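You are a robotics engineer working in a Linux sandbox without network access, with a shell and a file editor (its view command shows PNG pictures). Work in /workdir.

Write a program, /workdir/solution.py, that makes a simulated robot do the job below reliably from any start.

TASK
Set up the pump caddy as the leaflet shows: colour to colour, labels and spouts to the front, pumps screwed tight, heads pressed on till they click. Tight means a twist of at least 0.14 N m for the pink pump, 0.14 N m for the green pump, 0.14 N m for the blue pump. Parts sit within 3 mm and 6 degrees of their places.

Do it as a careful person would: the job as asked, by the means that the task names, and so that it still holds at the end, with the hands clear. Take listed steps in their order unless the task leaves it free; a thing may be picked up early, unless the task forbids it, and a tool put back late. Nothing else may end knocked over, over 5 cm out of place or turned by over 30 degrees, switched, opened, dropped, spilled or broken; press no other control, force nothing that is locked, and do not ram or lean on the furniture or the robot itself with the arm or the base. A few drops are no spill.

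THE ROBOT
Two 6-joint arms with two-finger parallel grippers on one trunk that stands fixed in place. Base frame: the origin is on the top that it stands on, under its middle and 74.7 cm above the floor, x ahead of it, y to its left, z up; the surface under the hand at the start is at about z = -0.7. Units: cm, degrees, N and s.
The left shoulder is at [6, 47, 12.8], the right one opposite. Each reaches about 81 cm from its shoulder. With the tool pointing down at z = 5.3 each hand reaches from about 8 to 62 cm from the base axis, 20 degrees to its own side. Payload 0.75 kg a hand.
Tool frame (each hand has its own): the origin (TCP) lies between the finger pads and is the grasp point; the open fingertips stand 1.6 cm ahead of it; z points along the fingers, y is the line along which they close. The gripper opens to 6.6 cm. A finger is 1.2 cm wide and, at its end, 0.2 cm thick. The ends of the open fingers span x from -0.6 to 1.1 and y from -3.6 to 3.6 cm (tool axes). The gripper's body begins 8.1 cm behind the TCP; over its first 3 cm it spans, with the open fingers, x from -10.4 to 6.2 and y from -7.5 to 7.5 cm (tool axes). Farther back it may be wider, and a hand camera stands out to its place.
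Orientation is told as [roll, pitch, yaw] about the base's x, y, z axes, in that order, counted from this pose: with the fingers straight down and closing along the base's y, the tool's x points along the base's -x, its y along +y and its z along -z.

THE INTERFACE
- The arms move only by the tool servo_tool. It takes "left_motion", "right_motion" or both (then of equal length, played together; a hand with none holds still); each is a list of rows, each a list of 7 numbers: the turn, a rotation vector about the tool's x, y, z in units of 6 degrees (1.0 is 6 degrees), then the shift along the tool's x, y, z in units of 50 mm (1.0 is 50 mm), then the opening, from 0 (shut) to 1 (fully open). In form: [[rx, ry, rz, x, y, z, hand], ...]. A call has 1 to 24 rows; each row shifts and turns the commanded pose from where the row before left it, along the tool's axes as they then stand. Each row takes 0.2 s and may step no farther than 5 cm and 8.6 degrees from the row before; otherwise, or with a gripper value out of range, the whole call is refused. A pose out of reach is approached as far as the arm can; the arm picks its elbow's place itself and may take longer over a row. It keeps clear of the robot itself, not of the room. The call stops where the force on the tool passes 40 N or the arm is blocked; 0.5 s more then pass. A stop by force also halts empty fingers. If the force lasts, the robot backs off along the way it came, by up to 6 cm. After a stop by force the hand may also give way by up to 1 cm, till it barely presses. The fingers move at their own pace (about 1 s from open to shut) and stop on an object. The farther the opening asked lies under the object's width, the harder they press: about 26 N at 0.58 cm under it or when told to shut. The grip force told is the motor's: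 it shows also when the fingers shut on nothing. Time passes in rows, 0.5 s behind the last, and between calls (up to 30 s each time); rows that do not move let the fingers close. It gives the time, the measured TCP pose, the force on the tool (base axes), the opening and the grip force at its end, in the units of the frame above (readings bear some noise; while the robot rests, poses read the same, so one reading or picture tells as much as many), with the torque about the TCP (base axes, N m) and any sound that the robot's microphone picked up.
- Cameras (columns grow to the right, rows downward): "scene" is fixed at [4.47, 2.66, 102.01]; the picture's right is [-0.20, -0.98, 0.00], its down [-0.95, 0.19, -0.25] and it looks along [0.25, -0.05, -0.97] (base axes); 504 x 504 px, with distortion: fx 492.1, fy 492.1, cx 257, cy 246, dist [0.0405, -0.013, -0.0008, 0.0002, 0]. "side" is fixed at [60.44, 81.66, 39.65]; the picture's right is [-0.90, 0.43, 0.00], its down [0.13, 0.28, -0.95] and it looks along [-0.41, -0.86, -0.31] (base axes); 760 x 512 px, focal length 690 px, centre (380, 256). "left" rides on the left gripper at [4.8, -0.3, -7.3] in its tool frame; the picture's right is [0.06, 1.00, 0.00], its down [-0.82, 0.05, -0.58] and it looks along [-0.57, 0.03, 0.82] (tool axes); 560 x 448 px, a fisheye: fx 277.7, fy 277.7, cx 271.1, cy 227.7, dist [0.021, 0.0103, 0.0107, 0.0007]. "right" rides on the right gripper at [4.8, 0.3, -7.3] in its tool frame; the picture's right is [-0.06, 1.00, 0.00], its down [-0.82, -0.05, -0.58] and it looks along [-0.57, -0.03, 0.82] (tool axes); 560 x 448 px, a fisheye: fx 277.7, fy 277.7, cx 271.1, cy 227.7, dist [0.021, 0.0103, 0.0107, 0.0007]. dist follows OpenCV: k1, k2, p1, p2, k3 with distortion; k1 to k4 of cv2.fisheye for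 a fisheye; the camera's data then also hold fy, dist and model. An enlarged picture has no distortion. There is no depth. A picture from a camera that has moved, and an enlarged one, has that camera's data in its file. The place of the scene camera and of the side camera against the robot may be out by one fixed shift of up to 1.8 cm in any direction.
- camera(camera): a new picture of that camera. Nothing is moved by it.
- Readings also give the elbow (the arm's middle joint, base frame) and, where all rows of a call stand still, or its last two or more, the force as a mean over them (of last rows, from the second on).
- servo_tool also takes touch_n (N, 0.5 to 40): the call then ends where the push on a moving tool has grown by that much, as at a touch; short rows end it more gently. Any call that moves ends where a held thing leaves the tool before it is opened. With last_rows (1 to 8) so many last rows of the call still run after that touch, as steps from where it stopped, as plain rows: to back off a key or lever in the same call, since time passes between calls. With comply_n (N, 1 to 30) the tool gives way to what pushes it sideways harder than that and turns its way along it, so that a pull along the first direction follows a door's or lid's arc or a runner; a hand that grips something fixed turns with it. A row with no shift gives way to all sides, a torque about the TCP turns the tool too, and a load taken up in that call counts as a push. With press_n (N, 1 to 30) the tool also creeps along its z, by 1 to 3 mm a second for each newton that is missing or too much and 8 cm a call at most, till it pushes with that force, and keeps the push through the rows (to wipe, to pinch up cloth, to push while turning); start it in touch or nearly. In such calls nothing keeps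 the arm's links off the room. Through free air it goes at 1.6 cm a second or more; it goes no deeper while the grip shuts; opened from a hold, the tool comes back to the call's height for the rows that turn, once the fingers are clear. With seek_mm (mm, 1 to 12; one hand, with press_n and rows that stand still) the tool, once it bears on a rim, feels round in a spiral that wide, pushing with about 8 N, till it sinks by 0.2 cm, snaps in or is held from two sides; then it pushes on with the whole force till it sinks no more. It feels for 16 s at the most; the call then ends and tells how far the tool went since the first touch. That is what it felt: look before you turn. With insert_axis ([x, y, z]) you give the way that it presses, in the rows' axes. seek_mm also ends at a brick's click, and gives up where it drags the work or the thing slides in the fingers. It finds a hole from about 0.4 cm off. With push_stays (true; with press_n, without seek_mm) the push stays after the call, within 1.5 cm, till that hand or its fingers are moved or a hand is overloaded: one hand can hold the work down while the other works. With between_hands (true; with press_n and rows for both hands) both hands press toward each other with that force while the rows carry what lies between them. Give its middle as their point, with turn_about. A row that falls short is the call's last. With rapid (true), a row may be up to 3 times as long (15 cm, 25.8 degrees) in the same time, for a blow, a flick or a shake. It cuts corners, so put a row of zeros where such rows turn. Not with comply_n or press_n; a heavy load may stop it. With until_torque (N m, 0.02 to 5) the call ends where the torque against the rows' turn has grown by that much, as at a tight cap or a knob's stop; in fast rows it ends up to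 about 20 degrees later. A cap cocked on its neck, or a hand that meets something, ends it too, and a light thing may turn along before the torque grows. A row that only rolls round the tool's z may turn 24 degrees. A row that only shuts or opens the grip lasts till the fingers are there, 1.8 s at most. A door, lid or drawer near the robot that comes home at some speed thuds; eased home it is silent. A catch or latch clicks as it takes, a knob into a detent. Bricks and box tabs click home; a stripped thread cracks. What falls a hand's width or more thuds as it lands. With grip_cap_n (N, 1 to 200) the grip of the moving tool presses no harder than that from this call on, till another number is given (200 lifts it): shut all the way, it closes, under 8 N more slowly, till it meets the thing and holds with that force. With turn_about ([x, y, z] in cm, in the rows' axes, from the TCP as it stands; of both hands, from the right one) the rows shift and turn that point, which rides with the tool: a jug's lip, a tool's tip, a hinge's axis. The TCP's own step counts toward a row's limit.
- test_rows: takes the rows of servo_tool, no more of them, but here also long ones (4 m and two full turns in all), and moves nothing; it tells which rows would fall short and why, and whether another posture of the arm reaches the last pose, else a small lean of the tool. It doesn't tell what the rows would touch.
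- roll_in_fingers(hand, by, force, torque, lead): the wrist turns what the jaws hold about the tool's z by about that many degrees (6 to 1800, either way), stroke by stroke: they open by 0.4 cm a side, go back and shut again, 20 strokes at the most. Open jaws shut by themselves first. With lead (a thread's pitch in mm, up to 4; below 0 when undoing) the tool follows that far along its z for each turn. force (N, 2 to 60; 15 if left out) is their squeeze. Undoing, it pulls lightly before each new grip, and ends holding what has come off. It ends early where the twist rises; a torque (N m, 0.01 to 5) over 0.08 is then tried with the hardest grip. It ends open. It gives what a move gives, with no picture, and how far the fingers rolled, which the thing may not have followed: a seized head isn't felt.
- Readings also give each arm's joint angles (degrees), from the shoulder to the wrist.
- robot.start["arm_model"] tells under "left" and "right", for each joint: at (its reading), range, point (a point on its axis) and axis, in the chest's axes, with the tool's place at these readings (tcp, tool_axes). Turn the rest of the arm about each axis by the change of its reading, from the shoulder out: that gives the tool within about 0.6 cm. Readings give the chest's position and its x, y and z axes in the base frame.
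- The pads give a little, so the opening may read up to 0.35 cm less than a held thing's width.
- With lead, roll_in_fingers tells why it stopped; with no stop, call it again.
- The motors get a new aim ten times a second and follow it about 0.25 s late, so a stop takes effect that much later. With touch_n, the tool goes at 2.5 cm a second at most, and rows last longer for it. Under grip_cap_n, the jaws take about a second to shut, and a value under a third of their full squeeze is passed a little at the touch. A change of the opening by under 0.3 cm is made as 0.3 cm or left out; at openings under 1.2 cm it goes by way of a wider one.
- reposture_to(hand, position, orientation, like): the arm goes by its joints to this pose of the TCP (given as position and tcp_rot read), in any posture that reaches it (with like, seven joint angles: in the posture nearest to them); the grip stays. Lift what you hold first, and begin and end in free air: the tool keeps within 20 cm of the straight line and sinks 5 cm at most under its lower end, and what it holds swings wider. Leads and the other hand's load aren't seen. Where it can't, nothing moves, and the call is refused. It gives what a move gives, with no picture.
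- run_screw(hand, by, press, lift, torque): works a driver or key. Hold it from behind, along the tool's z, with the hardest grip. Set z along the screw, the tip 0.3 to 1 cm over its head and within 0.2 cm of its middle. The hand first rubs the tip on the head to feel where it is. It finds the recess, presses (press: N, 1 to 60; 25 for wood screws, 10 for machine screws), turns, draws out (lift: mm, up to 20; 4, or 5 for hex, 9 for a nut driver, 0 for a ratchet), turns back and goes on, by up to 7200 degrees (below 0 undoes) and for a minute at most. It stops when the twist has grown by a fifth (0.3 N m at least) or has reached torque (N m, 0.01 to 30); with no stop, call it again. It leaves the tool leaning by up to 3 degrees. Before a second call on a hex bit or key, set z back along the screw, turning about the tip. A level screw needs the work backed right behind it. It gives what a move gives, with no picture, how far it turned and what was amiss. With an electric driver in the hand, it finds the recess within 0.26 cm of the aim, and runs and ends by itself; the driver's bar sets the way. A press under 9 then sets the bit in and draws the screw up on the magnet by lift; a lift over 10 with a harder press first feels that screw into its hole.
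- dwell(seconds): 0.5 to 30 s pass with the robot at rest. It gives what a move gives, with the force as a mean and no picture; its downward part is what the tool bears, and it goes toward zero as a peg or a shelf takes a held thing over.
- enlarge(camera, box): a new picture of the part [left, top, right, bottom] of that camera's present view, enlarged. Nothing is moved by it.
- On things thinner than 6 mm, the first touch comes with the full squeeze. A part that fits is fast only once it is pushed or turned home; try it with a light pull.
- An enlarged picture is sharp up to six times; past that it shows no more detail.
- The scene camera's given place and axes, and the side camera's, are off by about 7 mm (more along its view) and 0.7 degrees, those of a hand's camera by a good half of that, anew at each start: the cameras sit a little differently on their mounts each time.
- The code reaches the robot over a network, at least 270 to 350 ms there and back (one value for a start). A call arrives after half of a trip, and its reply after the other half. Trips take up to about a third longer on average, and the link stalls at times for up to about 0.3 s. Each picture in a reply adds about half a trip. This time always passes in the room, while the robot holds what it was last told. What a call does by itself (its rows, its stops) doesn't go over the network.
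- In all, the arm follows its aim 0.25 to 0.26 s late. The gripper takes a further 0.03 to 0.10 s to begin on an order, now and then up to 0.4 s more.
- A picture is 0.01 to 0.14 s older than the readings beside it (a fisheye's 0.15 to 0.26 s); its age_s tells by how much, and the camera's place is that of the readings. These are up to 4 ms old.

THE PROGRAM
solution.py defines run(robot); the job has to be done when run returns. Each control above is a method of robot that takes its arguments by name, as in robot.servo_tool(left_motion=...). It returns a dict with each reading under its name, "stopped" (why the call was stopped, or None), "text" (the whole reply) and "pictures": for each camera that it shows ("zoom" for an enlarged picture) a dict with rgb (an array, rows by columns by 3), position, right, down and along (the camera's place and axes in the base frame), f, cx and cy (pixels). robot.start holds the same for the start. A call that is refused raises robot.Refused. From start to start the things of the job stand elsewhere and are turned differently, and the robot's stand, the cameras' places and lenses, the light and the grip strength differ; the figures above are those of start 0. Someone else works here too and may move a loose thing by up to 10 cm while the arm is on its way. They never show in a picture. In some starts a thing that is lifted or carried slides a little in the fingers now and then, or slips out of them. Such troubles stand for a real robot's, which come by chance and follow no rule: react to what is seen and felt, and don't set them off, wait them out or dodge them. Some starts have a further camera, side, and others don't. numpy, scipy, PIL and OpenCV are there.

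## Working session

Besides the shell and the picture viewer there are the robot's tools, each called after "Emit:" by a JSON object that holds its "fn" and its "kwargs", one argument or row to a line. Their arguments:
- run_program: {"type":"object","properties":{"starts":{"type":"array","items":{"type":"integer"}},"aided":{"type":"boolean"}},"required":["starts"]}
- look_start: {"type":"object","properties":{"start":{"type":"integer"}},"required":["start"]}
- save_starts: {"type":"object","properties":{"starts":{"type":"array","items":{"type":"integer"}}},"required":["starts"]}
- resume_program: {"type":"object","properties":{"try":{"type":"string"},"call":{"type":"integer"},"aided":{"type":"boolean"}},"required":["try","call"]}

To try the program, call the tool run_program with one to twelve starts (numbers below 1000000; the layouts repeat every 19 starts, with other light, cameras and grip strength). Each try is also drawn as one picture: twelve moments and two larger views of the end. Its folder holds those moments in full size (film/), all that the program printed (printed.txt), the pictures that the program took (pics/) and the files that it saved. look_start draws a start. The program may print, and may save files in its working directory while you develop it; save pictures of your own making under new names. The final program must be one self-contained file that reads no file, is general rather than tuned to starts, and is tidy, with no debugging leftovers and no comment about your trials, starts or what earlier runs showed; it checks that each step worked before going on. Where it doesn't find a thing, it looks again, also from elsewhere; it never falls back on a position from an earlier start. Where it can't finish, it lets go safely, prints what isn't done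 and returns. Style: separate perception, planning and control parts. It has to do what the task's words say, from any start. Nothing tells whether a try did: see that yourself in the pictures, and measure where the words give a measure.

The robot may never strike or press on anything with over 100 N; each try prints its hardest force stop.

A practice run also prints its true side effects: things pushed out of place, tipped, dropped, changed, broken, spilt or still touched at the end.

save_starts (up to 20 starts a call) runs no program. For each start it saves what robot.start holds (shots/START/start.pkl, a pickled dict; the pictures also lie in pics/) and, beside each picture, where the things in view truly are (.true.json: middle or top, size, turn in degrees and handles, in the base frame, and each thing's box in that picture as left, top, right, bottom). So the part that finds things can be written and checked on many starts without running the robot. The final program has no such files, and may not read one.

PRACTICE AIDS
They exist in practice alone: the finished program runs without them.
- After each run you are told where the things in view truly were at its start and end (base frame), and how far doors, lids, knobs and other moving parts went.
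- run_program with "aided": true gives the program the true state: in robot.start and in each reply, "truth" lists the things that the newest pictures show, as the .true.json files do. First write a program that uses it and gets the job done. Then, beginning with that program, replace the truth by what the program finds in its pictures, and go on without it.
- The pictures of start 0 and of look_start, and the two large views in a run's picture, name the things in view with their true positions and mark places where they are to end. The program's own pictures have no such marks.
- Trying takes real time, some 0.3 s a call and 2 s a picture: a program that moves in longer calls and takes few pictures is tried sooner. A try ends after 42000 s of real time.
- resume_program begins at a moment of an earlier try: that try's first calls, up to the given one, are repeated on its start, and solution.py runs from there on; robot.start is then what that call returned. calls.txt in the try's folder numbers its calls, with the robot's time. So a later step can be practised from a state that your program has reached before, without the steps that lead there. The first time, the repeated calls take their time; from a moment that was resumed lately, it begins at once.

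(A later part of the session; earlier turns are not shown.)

Emit:
{"fn": "run_program", "kwargs": {
  "starts": [380,381,382,383,384,385,386,387,388,389,390,391]
}}

```text
start 380: the program ran to its end; ended at 1165 s after 612 calls; force stops 0; side effects: none; picture: runs/025_start380/film.png
truly, at the start (base frame, cm): pink shampoo bottle middle [31.1, 24.8, 5.4], turned -28.0 degrees; green conditioner bottle middle [39.6, 11.2, 5.4], turned -67.0 degrees; blue body wash bottle middle [42.5, 31.8, 2.6], turned 99.0 degrees; drip trough middle [43.8, -5.8, 1.2], turned -99.0 degrees; pink pump middle [22.7, -28.5, 6.4], turned -99.0 degrees; pink pump head middle [29.3, -21.4, 1.3], turned -99.0 degrees; green pump middle [36.5, -30.5, 6.4], turned -99.0 degrees; green pump head middle [22.4, -20.3, 1.3], turned -99.0 degrees; blue pump middle [29.6, -29.5, 6.4], turned -99.0 degrees; blue pump head middle [36.2, -22.4, 1.3], turned -99.0 degrees; pump caddy middle [29.4, -3.7, 2.0], turned -99.0 degrees; caddy work board middle [45.2, -6.1, 3.9], turned -99.0 degrees; caddy leaflet middle [62.8, -2.6, 13.4], turned -99.0 degrees; orange coupling middle [37.5, 37.3, 1.0], turned -106.0 degrees; green coupling middle [28.2, 38.7, 1.0], turned -106.0 degrees; inlet block middle [54.4, 38.6, 4.1], turned -99.0 degrees
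truly, at the end (base frame, cm): pink shampoo bottle middle [33.0, 3.0, 6.2], turned -100.0 degrees; green conditioner bottle middle [32.0, -4.1, 6.2], turned -100.0 degrees; blue body wash bottle middle [30.9, -11.2, 6.2], turned -101.0 degrees; drip trough middle [26.0, -3.1, 3.8], turned -99.0 degrees; pink pump middle [33.0, 3.0, 8.0], turned -94.0 degrees; pink pump head middle [31.6, 3.3, 13.7], turned -99.0 degrees; green pump middle [32.0, -4.1, 8.0], turned -68.0 degrees; green pump head middle [30.5, -3.9, 13.7], turned -99.0 degrees; blue pump middle [30.9, -11.2, 8.0], turned -62.0 degrees; blue pump head middle [29.4, -11.0, 13.7], turned -99.0 degrees; blue pyjama shorts middle [24.1, -64.5, 2.6], its own corners (two of the hem, then the upper outer ends) [[22.4, -69.0, -0.6], [34.1, -70.2, -0.6], [37.1, -59.6, -0.3], [22.7, -54.9, -0.4]], the middle of its top edge [32.0, -63.5, -0.6], 19% lying open; blue coupling middle [33.7, 43.9, 1.0], turned -107.0 degrees; green coupling middle [28.2, 38.7, 1.0], turned -107.0 degrees; pink coupling middle [43.0, 42.5, 1.0], turned -107.0 degrees; orange coupling middle [37.5, 37.3, 1.0], turned -107.0 degrees; dosing pump middle [56.4, 60.5, 5.6], turned -99.0 degrees
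The pump caddy is set up.

start 381: the program ran to its end; ended at 1087 s after 591 calls; force stops 0; side effects: none; picture: runs/025_start381/film.png
truly, at the start (base frame, cm): pink shampoo bottle middle [38.1, -11.4, 6.1], turned -149.0 degrees; green conditioner bottle middle [9.0, 14.1, 5.2], turned -112.0 degrees; blue body wash bottle middle [35.8, 30.9, 3.3], turned -22.0 degrees; drip trough middle [39.5, 2.1, 1.8], turned 57.0 degrees; pink pump middle [19.5, -31.0, 7.0], turned -94.0 degrees; pink pump head middle [25.5, -23.4, 2.0], turned -94.0 degrees; green pump middle [33.5, -31.9, 7.0], turned -94.0 degrees; green pump head middle [18.5, -23.0, 2.0], turned -94.0 degrees; blue pump middle [26.5, -31.5, 7.0], turned -94.0 degrees; blue pump head middle [32.5, -23.9, 2.0], turned -94.0 degrees; inlet block middle [45.5, 38.4, 4.7], turned -94.0 degrees; pink coupling middle [33.8, 41.4, 1.6], turned -102.0 degrees; dosing pump middle [45.6, 60.5, 6.3], turned -94.0 degrees; tube chart middle [60.7, 51.0, 14.1], turned -94.0 degrees; orange coupling middle [28.7, 35.8, 1.6], turned -102.0 degrees; blue coupling middle [24.4, 42.1, 1.6], turned -102.0 degrees
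truly, at the end (base frame, cm): pink shampoo bottle middle [27.2, 1.2, 6.9], turned -94.0 degrees; green conditioner bottle middle [26.6, -6.0, 6.9], turned -94.0 degrees; blue body wash bottle middle [26.2, -13.2, 6.9], turned -95.0 degrees; drip trough middle [20.7, -5.5, 4.4], turned 86.0 degrees; pink pump middle [27.2, 1.2, 8.7], turned -70.0 degrees; pink pump head middle [25.7, 1.3, 14.4], turned -94.0 degrees; green pump middle [26.6, -6.0, 8.7], turned -88.0 degrees; green pump head middle [25.1, -5.9, 14.3], turned -94.0 degrees; blue pump middle [26.2, -13.2, 8.7], turned -72.0 degrees; blue pump head middle [24.7, -13.1, 14.4], turned -94.0 degrees; blue pyjama shorts middle [23.9, -66.8, 3.2], its own corners (two of the hem, then the upper outer ends) [[22.6, -71.5, 0.1], [34.4, -71.7, 0.1], [36.5, -60.9, 0.4], [21.7, -57.4, 0.2]], the middle of its top edge [31.7, -65.2, 0.1], 19% lying open; dosing pump middle [45.6, 60.5, 6.3], turned -94.0 degrees; blue coupling middle [24.4, 42.1, 1.6], turned -102.0 degrees; pink coupling middle [33.8, 41.4, 1.6], turned -102.0 degrees; orange coupling middle [28.7, 35.8, 1.6], turned -102.0 degrees; doser work board middle [44.5, 62.0, 2.9], turned -94.0 degrees
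The pump caddy is set up.

start 382: the program ran to its end; ended at 1078 s after 594 calls; force stops 0; side effects: none; picture: runs/025_start382/film.png
truly, at the start (base frame, cm): pink shampoo bottle middle [49.3, 18.7, 6.0], turned 6.0 degrees; green conditioner bottle middle [20.2, 16.7, 6.0], turned 150.0 degrees; blue body wash bottle middle [41.4, 16.6, 6.0], turned 76.0 degrees; drip trough middle [42.8, -6.3, 1.7], turned -94.0 degrees; pink pump middle [23.5, -30.4, 6.9], turned -94.0 degrees; pink pump head middle [29.6, -22.9, 1.9], turned -94.0 degrees; green pump middle [37.5, -31.5, 6.9], turned -94.0 degrees; green pump head middle [22.6, -22.4, 1.9], turned -94.0 degrees; blue pump middle [30.5, -31.0, 6.9], turned -94.0 degrees; blue pump head middle [38.1, -21.4, 1.9], turned 134.0 degrees; pump caddy middle [28.4, -5.2, 2.5], turned -94.0 degrees; caddy work board middle [44.3, -6.4, 4.5], turned -94.0 degrees; caddy leaflet middle [61.6, -1.7, 14.0], turned -94.0 degrees; orange coupling middle [33.4, 36.2, 1.5], turned -102.0 degrees; green coupling middle [24.0, 36.9, 1.5], turned -102.0 degrees; inlet block middle [50.2, 38.8, 4.6], turned -94.0 degrees
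truly, at the end (base frame, cm): pink shampoo bottle middle [31.5, 1.7, 6.8], turned -94.0 degrees; green conditioner bottle middle [30.9, -5.5, 6.8], turned -95.0 degrees; blue body wash bottle middle [30.4, -12.6, 6.8], turned -96.0 degrees; drip trough middle [25.0, -4.9, 4.3], turned -94.0 degrees; pink pump middle [31.5, 1.7, 8.6], turned -85.0 degrees; pink pump head middle [30.1, 1.8, 14.3], turned -94.0 degrees; green pump middle [30.9, -5.5, 8.6], turned -67.0 degrees; green pump head middle [29.4, -5.4, 14.3], turned -95.0 degrees; blue pump middle [30.4, -12.6, 8.6], turned -70.0 degrees; blue pump head middle [29.0, -12.5, 14.3], turned -94.0 degrees; blue pyjama shorts middle [27.6, -66.3, 3.1], its own corners (two of the hem, then the upper outer ends) [[26.2, -70.9, -0.1], [38.0, -71.2, 0.0], [40.2, -60.5, 0.3], [25.5, -56.8, 0.1]], the middle of its top edge [35.4, -64.7, 0.0], 19% lying open; blue coupling middle [29.2, 42.6, 1.5], turned -102.0 degrees; pink coupling middle [38.5, 41.9, 1.5], turned -102.0 degrees; green coupling middle [24.0, 36.9, 1.5], turned -102.0 degrees; dosing pump middle [50.6, 60.8, 6.2], turned -94.0 degrees; orange coupling middle [33.4, 36.2, 1.5], turned -102.0 degrees
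Setback: the pink head does not sit right.
The pump caddy is set up.

start 383: the program ran to its end; ended at 1117 s after 613 calls; force stops 0; side effects: none; picture: runs/025_start383/film.png
truly, at the start (base frame, cm): pink shampoo bottle middle [13.3, 18.5, 4.9], turned 164.0 degrees; green conditioner bottle middle [43.5, -5.1, 5.8], turned 44.0 degrees; blue body wash bottle middle [44.0, 27.1, 5.8], turned -84.0 degrees; drip trough middle [42.9, 12.1, 1.6], turned 89.0 degrees; pink pump middle [24.8, -27.8, 6.8], turned -91.0 degrees; pink pump head middle [29.7, -18.1, 1.7], turned 156.0 degrees; green pump middle [38.8, -27.9, 6.8], turned -91.0 degrees; green pump head middle [23.4, -19.8, 1.7], turned -91.0 degrees; blue pump middle [31.8, -27.8, 6.8], turned -91.0 degrees; blue pump head middle [37.4, -19.9, 1.7], turned -91.0 degrees; pump caddy middle [28.1, -2.3, 2.4], turned -91.0 degrees; caddy work board middle [44.1, -2.5, 4.3], turned -91.0 degrees; caddy leaflet middle [61.0, 3.4, 13.8], turned -91.0 degrees; orange coupling middle [30.4, 39.4, 1.4], turned -99.0 degrees; green coupling middle [21.0, 39.5, 1.4], turned -99.0 degrees; inlet block middle [47.0, 43.0, 4.5], turned -91.0 degrees
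truly, at the end (base frame, cm): pink shampoo bottle middle [30.7, 4.9, 6.6], turned -91.0 degrees; green conditioner bottle middle [30.7, -2.3, 6.6], turned -91.0 degrees; blue body wash bottle middle [30.6, -9.6, 6.6], turned -92.0 degrees; drip trough middle [24.6, -2.3, 4.2], turned 89.0 degrees; pink pump middle [30.7, 4.9, 8.4], turned -87.0 degrees; pink pump head middle [29.3, 4.9, 14.1], turned -91.0 degrees; green pump middle [30.7, -2.3, 8.4], turned -67.0 degrees; green pump head middle [29.2, -2.3, 14.1], turned -91.0 degrees; blue pump middle [30.6, -9.6, 8.4], turned -83.0 degrees; blue pump head middle [29.1, -9.5, 14.1], turned -90.0 degrees; blue pyjama shorts middle [31.2, -63.2, 3.0], its own corners (two of the hem, then the upper outer ends) [[30.1, -68.0, -0.2], [42.0, -67.5, -0.2], [43.4, -56.7, 0.1], [28.5, -53.9, 0.0]], the middle of its top edge [38.9, -61.2, -0.2], 19% lying open; blue coupling middle [25.7, 45.5, 1.4], turned -99.0 degrees; pink coupling middle [35.1, 45.4, 1.4], turned -99.0 degrees; green coupling middle [21.0, 39.5, 1.4], turned -99.0 degrees; orange coupling middle [30.4, 39.4, 1.4], turned -99.0 degrees; inlet block middle [47.0, 43.0, 4.5], turned -91.0 degrees
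The pump caddy is set up.

start 384: the program ran to its end; ended at 1531 s after 745 calls; force stops 0; side effects: none; picture: runs/025_start384/film.png
truly, at the start (base frame, cm): pink shampoo bottle middle [44.1, 30.8, 6.0], turned -133.0 degrees; green conditioner bottle middle [23.8, 29.1, 6.0], turned -144.0 degrees; blue body wash bottle middle [41.2, 16.8, 6.0], turned 163.0 degrees; drip trough middle [45.6, -3.9, 1.8], turned 132.0 degrees; pink pump middle [29.4, -25.3, 7.0], turned -87.0 degrees; pink pump head middle [34.2, -18.8, 1.9], turned 12.0 degrees; green pump middle [43.4, -24.5, 7.0], turned -87.0 degrees; green pump head middle [27.5, -17.4, 1.9], turned -87.0 degrees; blue pump middle [36.4, -24.9, 7.0], turned -87.0 degrees; blue pump head middle [41.5, -16.6, 1.9], turned -87.0 degrees; pump caddy middle [31.1, 0.3, 2.6], turned -87.0 degrees; caddy work board middle [47.0, 1.2, 4.5], turned -87.0 degrees; caddy leaflet middle [63.6, 8.1, 14.0], turned -87.0 degrees; orange coupling middle [30.7, 42.1, 1.6], turned -95.0 degrees; green coupling middle [21.3, 41.6, 1.6], turned -95.0 degrees; blue pyjama shorts middle [38.0, -60.3, 3.2], its own corners (two of the hem, then the upper outer ends) [[37.2, -65.1, 0.0], [49.0, -63.9, 0.0], [49.8, -52.9, 0.3], [34.7, -51.2, 0.2]], the middle of its top edge [45.5, -57.7, 0.0], 19% lying open
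truly, at the end (base frame, cm): pink shampoo bottle middle [33.3, 7.7, 6.8], turned -87.0 degrees; green conditioner bottle middle [33.5, 0.4, 6.8], turned -87.0 degrees; blue body wash bottle middle [34.0, -6.7, 6.8], turned -87.0 degrees; drip trough middle [27.6, 0.1, 4.4], turned 93.0 degrees; pink pump middle [33.3, 7.7, 8.6], turned -93.0 degrees; pink pump head middle [31.9, 7.6, 14.4], turned -87.0 degrees; green pump middle [33.5, 0.4, 8.6], turned -54.0 degrees; green pump head middle [32.1, 0.3, 14.3], turned -87.0 degrees; blue pump middle [34.0, -6.7, 8.6], turned -31.0 degrees; blue pump head middle [32.5, -6.8, 14.3], turned -87.0 degrees; blue coupling middle [25.7, 47.9, 1.6], turned -95.0 degrees; blue pyjama shorts middle [38.0, -60.3, 3.2], its own corners (two of the hem, then the upper outer ends) [[37.2, -65.1, 0.0], [49.0, -63.9, 0.0], [49.8, -52.9, 0.3], [34.7, -51.2, 0.2]], the middle of its top edge [45.5, -57.7, 0.0], 19% lying open; pink coupling middle [35.1, 48.4, 1.6], turned -95.0 degrees; orange coupling middle [30.7, 42.1, 1.6], turned -95.0 degrees; green coupling middle [21.3, 41.6, 1.6], turned -95.0 degrees; inlet block middle [47.1, 46.8, 4.7], turned -87.0 degrees
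Setback: the left arm was stopped on its way: stopped in row 17 (left hand): the held thing left the tool; the commanded pose is now the measured one.
Setback: no arm can bring the trough to its place.
Setback: no arm can bring the trough to its place.
The pump caddy is set up.

start 385: the program ran to its end; ended at 1394 s after 758 calls; force stops 0; side effects: none; picture: runs/025_start385/film.png
truly, at the start (base frame, cm): pink shampoo bottle middle [43.4, 32.4, 6.0], turned -6.0 degrees; green conditioner bottle middle [29.3, 25.2, 6.0], turned 42.0 degrees; blue body wash bottle middle [26.8, 41.7, 3.2], turned -75.0 degrees; drip trough middle [41.4, 4.4, 1.7], turned 94.0 degrees; pink pump middle [27.9, -21.8, 6.9], turned -89.0 degrees; pink pump head middle [33.2, -13.7, 1.9], turned -89.0 degrees; green pump middle [41.9, -21.5, 6.9], turned -89.0 degrees; green pump head middle [26.3, -13.8, 1.9], turned -89.0 degrees; blue pump middle [34.9, -21.6, 6.9], turned -89.0 degrees; blue pump head middle [40.2, -13.5, 1.9], turned -89.0 degrees; pump caddy middle [30.3, 3.8, 2.5], turned -89.0 degrees; caddy work board middle [46.3, 4.1, 4.5], turned -89.0 degrees; caddy leaflet middle [63.0, 10.5, 14.0], turned -89.0 degrees; orange coupling middle [31.2, 45.5, 1.5], turned -97.0 degrees; green coupling middle [21.0, 45.3, 1.5], turned -111.0 degrees; inlet block middle [47.7, 49.7, 4.6], turned -89.0 degrees
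truly, at the end (base frame, cm): pink shampoo bottle middle [32.8, 11.1, 6.8], turned -90.0 degrees; green conditioner bottle middle [32.9, 3.8, 6.8], turned -91.0 degrees; blue body wash bottle middle [33.0, -3.4, 6.8], turned -90.0 degrees; drip trough middle [26.9, 3.7, 4.3], turned 91.0 degrees; pink pump middle [32.8, 11.1, 8.6], turned -162.0 degrees; pink pump head middle [31.3, 11.0, 14.4], turned -88.0 degrees; green pump middle [32.9, 3.8, 8.6], turned -95.0 degrees; green pump head middle [31.4, 3.8, 14.3], turned -89.0 degrees; blue pump middle [33.0, -3.4, 8.6], turned -80.0 degrees; blue pump head middle [31.5, -3.4, 14.2], turned -89.0 degrees; blue pyjama shorts middle [35.5, -57.0, 3.1], its own corners (two of the hem, then the upper outer ends) [[34.5, -61.8, -0.1], [46.3, -61.0, -0.1], [47.5, -50.0, 0.3], [32.5, -47.8, 0.1]], the middle of its top edge [43.1, -54.7, 0.0], 19% lying open; blue coupling middle [26.4, 51.4, 1.5], turned -97.0 degrees; pink coupling middle [35.8, 51.7, 1.5], turned -97.0 degrees; orange coupling middle [31.2, 45.5, 1.5], turned -97.0 degrees; green coupling middle [21.0, 45.3, 1.5], turned -111.0 degrees; inlet block middle [47.7, 49.7, 4.6], turned -89.0 degrees
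Setback: the left arm was stopped on its way: stopped in row 6 (left hand): the held thing left the tool; the commanded pose is now the measured one.
Setback: the fingers met something on their way to the pink pump.
The pump caddy is set up.

start 386: the program ran to its end; ended at 1229 s after 667 calls; force stops 0; side effects: none; picture: runs/025_start386/film.png
truly, at the start (base frame, cm): pink shampoo bottle middle [49.3, 28.0, 5.5], turned 33.0 degrees; green conditioner bottle middle [7.8, 28.2, 4.6], turned 69.0 degrees; blue body wash bottle middle [35.3, 33.9, 5.5], turned 109.0 degrees; drip trough middle [46.3, 12.1, 1.2], turned 125.0 degrees; pink pump middle [26.7, -17.5, 6.4], turned -92.0 degrees; pink pump head middle [32.6, -9.7, 1.4], turned -92.0 degrees; green pump middle [40.7, -18.0, 6.4], turned -92.0 degrees; green pump head middle [25.6, -9.4, 1.4], turned -92.0 degrees; blue pump middle [33.7, -17.8, 6.4], turned -92.0 degrees; blue pump head middle [39.6, -10.0, 1.4], turned -92.0 degrees; pump caddy middle [30.7, 7.9, 2.0], turned -92.0 degrees; caddy work board middle [46.7, 7.2, 4.0], turned -92.0 degrees; caddy leaflet middle [63.8, 12.5, 13.5], turned -92.0 degrees; orange coupling middle [34.3, 49.5, 1.0], turned -100.0 degrees; green coupling middle [24.9, 49.9, 1.0], turned -100.0 degrees
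truly, at the end (base frame, cm): pink shampoo bottle middle [33.6, 15.0, 6.3], turned -93.0 degrees; green conditioner bottle middle [33.4, 7.8, 6.3], turned -93.0 degrees; blue body wash bottle middle [33.1, 0.7, 6.3], turned -92.0 degrees; drip trough middle [27.3, 8.0, 3.8], turned 88.0 degrees; pink pump middle [33.6, 15.0, 8.1], turned 7.0 degrees; pink pump head middle [32.1, 15.0, 13.8], turned -93.0 degrees; green pump middle [33.4, 7.8, 8.1], turned -35.0 degrees; green pump head middle [31.9, 7.9, 13.8], turned -93.0 degrees; blue pump middle [33.1, 0.7, 8.1], turned -76.0 degrees; blue pump head middle [31.7, 0.7, 13.8], turned -92.0 degrees; blue pyjama shorts middle [32.0, -53.1, 2.6], its own corners (two of the hem, then the upper outer ends) [[30.8, -57.8, -0.5], [42.6, -57.8, -0.5], [44.4, -46.9, -0.2], [29.6, -43.7, -0.4]], the middle of its top edge [39.7, -51.3, -0.5], 19% lying open; blue coupling middle [29.9, 55.7, 1.0], turned -100.0 degrees; green coupling middle [24.9, 49.9, 1.0], turned -100.0 degrees; orange coupling middle [34.3, 49.5, 1.0], turned -100.0 degrees; pink coupling middle [39.3, 55.3, 1.0], turned -100.0 degrees; inlet block middle [51.0, 52.6, 4.1], turned -92.0 degrees
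The pump caddy is set up.

start 387: the program ran to its end; ended at 1100 s after 592 calls; force stops 0; side effects: none; picture: runs/025_start387/film.png
truly, at the start (base frame, cm): pink shampoo bottle middle [45.6, 13.7, 6.1], turned 2.0 degrees; green conditioner bottle middle [22.2, 23.2, 6.1], turned -179.0 degrees; blue body wash bottle middle [38.5, 12.1, 6.1], turned 76.0 degrees; drip trough middle [41.5, -4.6, 1.9], turned -94.0 degrees; pink pump middle [22.2, -28.9, 7.1], turned -94.0 degrees; pink pump head middle [28.3, -21.3, 2.0], turned -94.0 degrees; green pump middle [36.2, -29.8, 7.1], turned -94.0 degrees; green pump head middle [21.3, -20.8, 2.0], turned -94.0 degrees; blue pump middle [29.2, -29.4, 7.1], turned -94.0 degrees; blue pump head middle [36.3, -20.3, 2.0], turned 117.0 degrees; pump caddy middle [27.0, -3.6, 2.7], turned -94.0 degrees; caddy work board middle [43.0, -4.8, 4.6], turned -94.0 degrees; caddy leaflet middle [60.2, 0.1, 14.1], turned -94.0 degrees; orange coupling middle [31.8, 37.9, 1.7], turned -102.0 degrees; green coupling middle [22.4, 38.5, 1.7], turned -102.0 degrees
truly, at the end (base frame, cm): pink shampoo bottle middle [30.2, 3.4, 6.9], turned -94.0 degrees; green conditioner bottle middle [29.6, -3.8, 6.9], turned -94.0 degrees; blue body wash bottle middle [29.1, -11.0, 6.9], turned -95.0 degrees; drip trough middle [23.5, -3.5, 4.5], turned -94.0 degrees; pink pump middle [30.2, 3.4, 8.7], turned -53.0 degrees; pink pump head middle [28.7, 3.5, 14.3], turned -94.0 degrees; green pump middle [29.6, -3.8, 8.7], turned -37.0 degrees; green pump head middle [28.1, -3.7, 14.4], turned -94.0 degrees; blue pump middle [29.1, -11.0, 8.7], turned -58.0 degrees; blue pump head middle [27.6,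 -10.9, 14.4], turned -94.0 degrees; blue pyjama shorts middle [26.5, -64.7, 3.2], its own corners (two of the hem, then the upper outer ends) [[25.1, -69.3, 0.1], [36.9, -69.6, 0.1], [39.1, -58.8, 0.4], [24.3, -55.2, 0.3]], the middle of its top edge [34.3, -63.1, 0.1], 19% lying open; blue coupling middle [27.5, 44.2, 1.7], turned -102.0 degrees; pink coupling middle [36.9, 43.5, 1.7], turned -102.0 degrees; green coupling middle [22.4, 38.5, 1.7], turned -102.0 degrees; orange coupling middle [31.8, 37.9, 1.7], turned -102.0 degrees; dosing pump middle [48.9, 62.5, 6.3], turned -94.0 degrees
The pump caddy is set up.

start 388: the program ran to its end; ended at 980 s after 548 calls; force stops 0; side effects: none; picture: runs/025_start388/film.png
truly, at the start (base frame, cm): pink shampoo bottle middle [45.6, 17.5, 5.2], turned -110.0 degrees; green conditioner bottle middle [32.9, 9.5, 5.2], turned 138.0 degrees; blue body wash bottle middle [13.7, 23.3, 4.3], turned 43.0 degrees; drip trough middle [44.0, -5.9, 0.9], turned 77.0 degrees; pink pump middle [21.9, -32.5, 6.1], turned -94.0 degrees; pink pump head middle [28.0, -24.9, 1.1], turned -94.0 degrees; green pump middle [35.8, -33.6, 6.1], turned -94.0 degrees; green pump head middle [21.0, -24.4, 1.1], turned -94.0 degrees; blue pump middle [28.9, -33.0, 6.1], turned -94.0 degrees; blue pump head middle [35.0, -25.5, 1.1], turned -94.0 degrees; pump caddy middle [26.8, -7.3, 1.7], turned -94.0 degrees; caddy work board middle [42.8, -8.5, 3.7], turned -94.0 degrees; caddy leaflet middle [60.1, -3.9, 13.2], turned -94.0 degrees; orange coupling middle [32.0, 34.2, 0.7], turned -103.0 degrees; green coupling middle [22.6, 34.9, 0.7], turned -103.0 degrees; inlet block middle [48.8, 36.6, 3.8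], turned -94.0 degrees
truly, at the end (base frame, cm): pink shampoo bottle middle [30.0, -0.3, 6.0], turned -96.0 degrees; green conditioner bottle middle [29.4, -7.5, 6.0], turned -96.0 degrees; blue body wash bottle middle [28.9, -14.7, 6.0], turned -97.0 degrees; drip trough middle [23.3, -7.0, 3.5], turned 85.0 degrees; pink pump middle [30.0, -0.3, 7.8], turned -63.0 degrees; pink pump head middle [28.5, -0.2, 13.5], turned -94.0 degrees; green pump middle [29.4, -7.5, 7.8], turned -93.0 degrees; green pump head middle [28.0, -7.4, 13.5], turned -94.0 degrees; blue pump middle [28.9, -14.7, 7.8], turned -45.0 degrees; blue pump head middle [27.4, -14.5, 13.5], turned -95.0 degrees; blue pyjama shorts middle [25.8, -68.3, 2.3], its own corners (two of the hem, then the upper outer ends) [[24.4, -73.0, -0.9], [36.3, -73.3, -0.8], [38.5, -62.6, -0.5], [23.8, -58.8, -0.7]], the middle of its top edge [33.6, -66.8, -0.8], 19% lying open; blue coupling middle [27.7, 40.5, 0.7], turned -103.0 degrees; dosing pump middle [49.2, 58.7, 5.4], turned -94.0 degrees; pink coupling middle [37.1, 39.8, 0.7], turned -103.0 degrees; green coupling middle [22.6, 34.9, 0.7], turned -103.0 degrees; orange coupling middle [32.0, 34.2, 0.7], turned -103.0 degrees
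The pump caddy is set up.

start 389: the program ran to its end; ended at 1097 s after 631 calls; force stops 0; side effects: none; picture: runs/025_start389/film.png
truly, at the start (base frame, cm): pink shampoo bottle middle [44.6, 11.6, 6.0], turned 172.0 degrees; green conditioner bottle middle [35.3, 23.0, 6.0], turned -108.0 degrees; blue body wash bottle middle [26.1, 32.4, 3.2], turned 165.0 degrees; drip trough middle [41.9, -0.9, 1.7], turned 101.0 degrees; pink pump middle [23.4, -30.8, 6.9], turned -94.0 degrees; pink pump head middle [29.5, -23.2, 1.9], turned -94.0 degrees; green pump middle [37.3, -31.8, 6.9], turned -94.0 degrees; green pump head middle [22.5, -22.7, 1.9], turned -94.0 degrees; blue pump middle [30.3, -31.3, 6.9], turned -94.0 degrees; blue pump head middle [36.5, -23.7, 1.9], turned -94.0 degrees; pump caddy middle [28.3, -5.5, 2.5], turned -94.0 degrees; caddy work board middle [44.2, -6.7, 4.5], turned -94.0 degrees; caddy leaflet middle [61.5, -2.0, 14.0], turned -94.0 degrees; orange coupling middle [33.3, 35.9, 1.5], turned -103.0 degrees; green coupling middle [23.7, 36.7, 1.5], turned -108.0 degrees; inlet block middle [50.1, 38.4, 4.6], turned -94.0 degrees
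truly, at the end (base frame, cm): pink shampoo bottle middle [31.4, 1.4, 6.8], turned -96.0 degrees; green conditioner bottle middle [30.8, -5.7, 6.8], turned -96.0 degrees; blue body wash bottle middle [30.2, -13.0, 6.8], turned -95.0 degrees; drip trough middle [24.9, -5.2, 4.3], turned 86.0 degrees; pink pump middle [31.4, 1.4, 8.6], turned -90.0 degrees; pink pump head middle [30.0, 1.5, 14.4], turned -94.0 degrees; green pump middle [30.8, -5.7, 8.6], turned -94.0 degrees; green pump head middle [29.4, -5.6, 14.3], turned -94.0 degrees; blue pump middle [30.2, -13.0, 8.6], turned -80.0 degrees; blue pump head middle [28.7, -12.9, 14.2], turned -94.0 degrees; blue pyjama shorts middle [27.4, -66.6, 3.1], its own corners (two of the hem, then the upper outer ends) [[26.0, -71.2, 0.0], [37.9, -71.6, 0.0], [40.0, -60.8, 0.3], [25.3, -57.1, 0.1]], the middle of its top edge [35.2, -65.0, 0.0], 19% lying open; blue coupling middle [29.0, 42.3, 1.5], turned -103.0 degrees; pink coupling middle [38.4, 41.6, 1.5], turned -103.0 degrees; green coupling middle [23.7, 36.7, 1.5], turned -99.0 degrees; dosing pump middle [50.5, 60.5, 6.2], turned -94.0 degrees; orange coupling middle [33.3, 35.9, 1.5], turned -103.0 degrees
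The pump caddy is set up.

start 390: the program ran to its end; ended at 1120 s after 593 calls; force stops 0; side effects: none; picture: runs/025_start390/film.png
truly, at the start (base frame, cm): pink shampoo bottle middle [42.7, 18.1, 6.0], turned -169.0 degrees; green conditioner bottle middle [32.1, 7.3, 6.0], turned -126.0 degrees; blue body wash bottle middle [22.6, 22.6, 6.0], turned 124.0 degrees; drip trough middle [41.6, -2.7, 1.8], turned -112.0 degrees; pink pump middle [17.4, -32.8, 7.0], turned -102.0 degrees; pink pump head middle [24.7, -25.3, 1.9], turned -24.0 degrees; green pump middle [31.1, -35.7, 7.0], turned -102.0 degrees; green pump head middle [17.6, -24.6, 1.9], turned -102.0 degrees; blue pump middle [24.2, -34.2, 7.0], turned -102.0 degrees; blue pump head middle [31.3, -27.6, 1.9], turned -102.0 degrees; blue coupling middle [33.1, 38.8, 1.6], turned -110.0 degrees; pink coupling middle [42.2, 36.8, 1.6], turned -110.0 degrees; dosing pump middle [56.8, 53.9, 6.2], turned -102.0 degrees; orange coupling middle [36.4, 31.9, 1.6], turned -110.0 degrees; inlet block middle [53.3, 32.1, 4.7], turned -102.0 degrees; green coupling middle [27.2, 33.9, 1.6], turned -110.0 degrees
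truly, at the end (base frame, cm): pink shampoo bottle middle [29.8, -2.0, 6.8], turned -103.0 degrees; green conditioner bottle middle [28.2, -9.1, 6.8], turned -104.0 degrees; blue body wash bottle middle [26.7, -16.1, 6.8], turned -104.0 degrees; drip trough middle [22.4, -7.8, 4.4], turned -102.0 degrees; pink pump middle [29.8, -2.0, 8.6], turned -66.0 degrees; pink pump head middle [28.4, -1.7, 14.4], turned -102.0 degrees; green pump middle [28.2, -9.1, 8.6], turned -65.0 degrees; green pump head middle [26.8, -8.8, 14.4], turned -101.0 degrees; blue pump middle [26.7, -16.1, 8.6], turned -37.0 degrees; blue pump head middle [25.3, -15.8, 14.3], turned -101.0 degrees; blue pyjama shorts middle [16.5, -68.8, 3.1], its own corners (two of the hem, then the upper outer ends) [[14.5, -73.2, 0.0], [26.1, -75.2, 0.0], [29.8, -64.8, 0.3], [15.7, -59.1, 0.2]], the middle of its top edge [24.4, -68.3, 0.0], 19% lying open; blue coupling middle [33.1, 38.8, 1.6], turned -110.0 degrees; green coupling middle [27.2, 33.9, 1.6], turned -110.0 degrees; pink coupling middle [42.2, 36.8, 1.6], turned -110.0 degrees; orange coupling middle [36.4, 31.9, 1.6], turned -110.0 degrees; dosing pump middle [56.8, 53.9, 6.2], turned -102.0 degrees
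The pump caddy is set up.

start 391: the program ran to its end; ended at 1054 s after 573 calls; force stops 0; side effects: none; picture: runs/025_start391/film.png
truly, at the start (base frame, cm): pink shampoo bottle middle [36.6, 21.2, 6.1], turned 107.0 degrees; green conditioner bottle middle [46.9, 13.6, 6.1], turned -100.0 degrees; blue body wash bottle middle [26.4, 24.1, 6.1], turned 152.0 degrees; drip trough middle [45.9, -14.4, 1.9], turned 77.0 degrees; pink pump middle [25.2, -29.9, 7.1], turned -91.0 degrees; pink pump head middle [31.0, -21.5, 2.0], turned 177.0 degrees; green pump middle [39.2, -30.0, 7.1], turned -91.0 degrees; green pump head middle [23.5, -23.0, 2.0], turned 38.0 degrees; blue pump middle [32.2, -29.9, 7.1], turned -91.0 degrees; blue pump head middle [37.8, -22.0, 2.0], turned -91.0 degrees; pump caddy middle [28.4, -4.4, 2.7], turned -91.0 degrees; caddy work board middle [44.4, -4.5, 4.6], turned -91.0 degrees; caddy leaflet middle [61.4, 1.3, 14.1], turned -91.0 degrees; orange coupling middle [30.7, 37.3, 1.7], turned -99.0 degrees; green coupling middle [21.3, 37.4, 1.7], turned -99.0 degrees; inlet block middle [47.3, 40.9, 4.8], turned -91.0 degrees
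truly, at the end (base frame, cm): pink shampoo bottle middle [31.0, 2.8, 6.9], turned -91.0 degrees; green conditioner bottle middle [31.0, -4.4, 6.9], turned -91.0 degrees; blue body wash bottle middle [30.9, -11.6, 6.9], turned -91.0 degrees; drip trough middle [25.0, -4.4, 4.5], turned 89.0 degrees; pink pump middle [31.0, 2.8, 8.7], turned -84.0 degrees; pink pump head middle [29.6, 2.8, 14.4], turned -90.0 degrees; green pump middle [31.0, -4.4, 8.7], turned -49.0 degrees; green pump head middle [29.6, -4.4, 14.5], turned -92.0 degrees; blue pump middle [30.9, -11.6, 8.7], turned -26.0 degrees; blue pump head middle [29.4, -11.6, 14.4], turned -91.0 degrees; blue pyjama shorts middle [31.5, -65.3, 3.3], its own corners (two of the hem, then the upper outer ends) [[30.5, -70.1, 0.1], [42.3, -69.6, 0.1], [43.8, -58.7, 0.4], [28.8, -56.0, 0.3]], the middle of its top edge [39.2, -63.3, 0.1], 19% lying open; blue coupling middle [26.1, 43.4, 1.7], turned -99.0 degrees; pink coupling middle [35.5, 43.3, 1.7], turned -99.0 degrees; dosing pump middle [46.3, 62.9, 6.3], turned -91.0 degrees; orange coupling middle [30.7, 37.3, 1.7], turned -99.0 degrees; green coupling middle [21.3, 37.4, 1.7], turned -99.0 degrees
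The pump caddy is set up.
```

View /workdir/runs/025_start385/film.png

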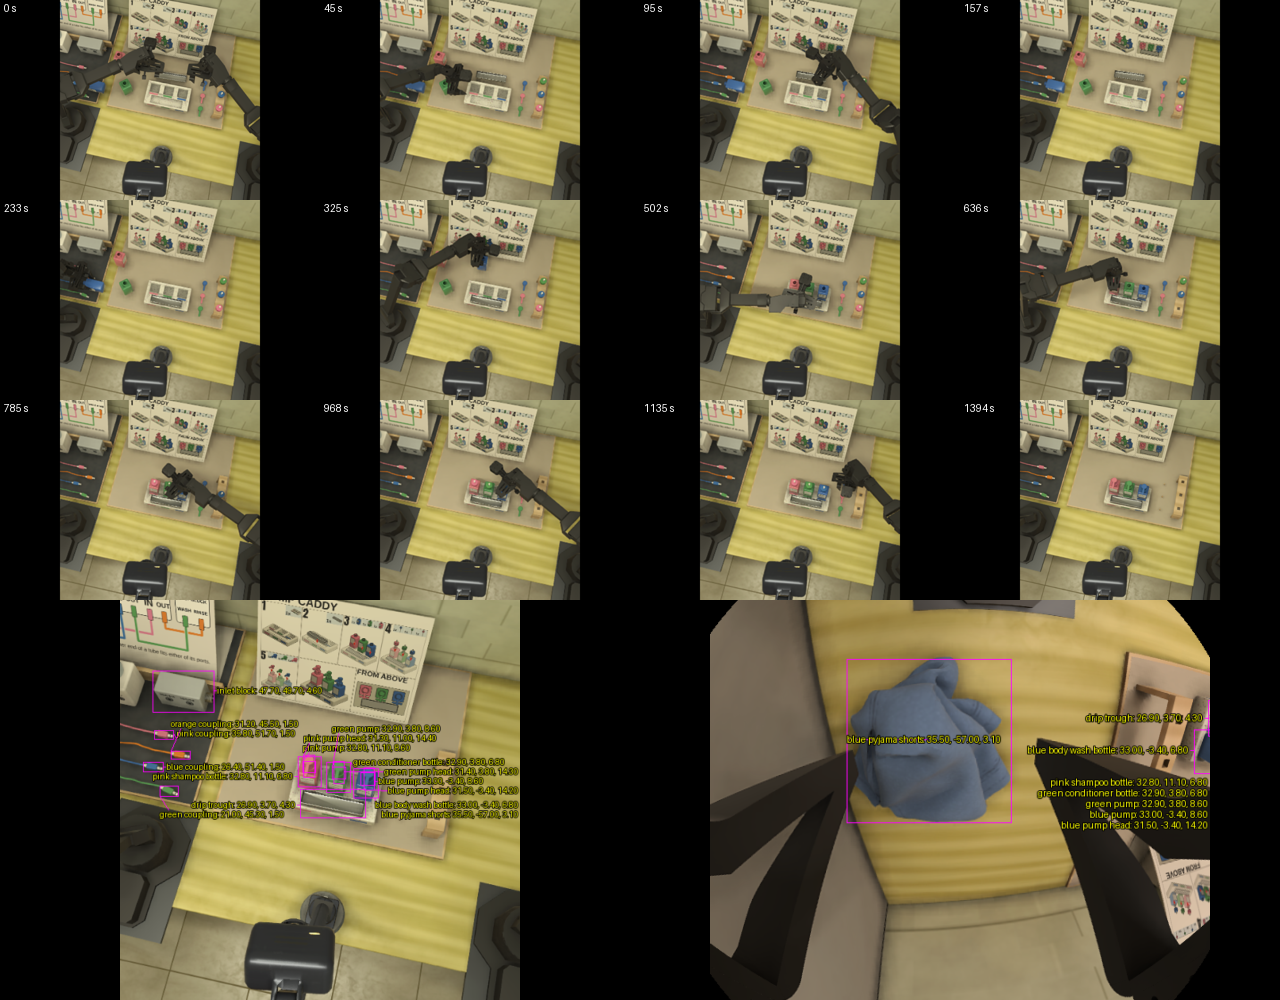

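```bash
cd /workdir && ls runs/025_start385 | head; ls runs/025_start385/pics | wc -l; for s in 382 384 385; do echo == $s; cat runs/025_start$s/printed.txt; done; head -5 runs/025_start385/calls.txt | cut -c1-300
```

```text
calls.txt
film
film.png
pics
printed.txt
solution.py
356
== 382
Setback: the pink head does not sit right.
The pump caddy is set up.
== 384
Setback: the left arm was stopped on its way: stopped in row 17 (left hand): the held thing left the tool; the commanded pose is now the measured one.
Setback: no arm can bring the trough to its place.
Setback: no arm can bring the trough to its place.
The pump caddy is set up.
== 385
Setback: the left arm was stopped on its way: stopped in row 6 (left hand): the held thing left the tool; the commanded pose is now the measured one.
Setback: the fingers met something on their way to the pink pump.
The pump caddy is set up.
1 0.9 s reposture_to
2 4.8 s servo_tool
3 5.8 s reposture_to
4 10.3 s servo_tool
5 10.6 s camera
```

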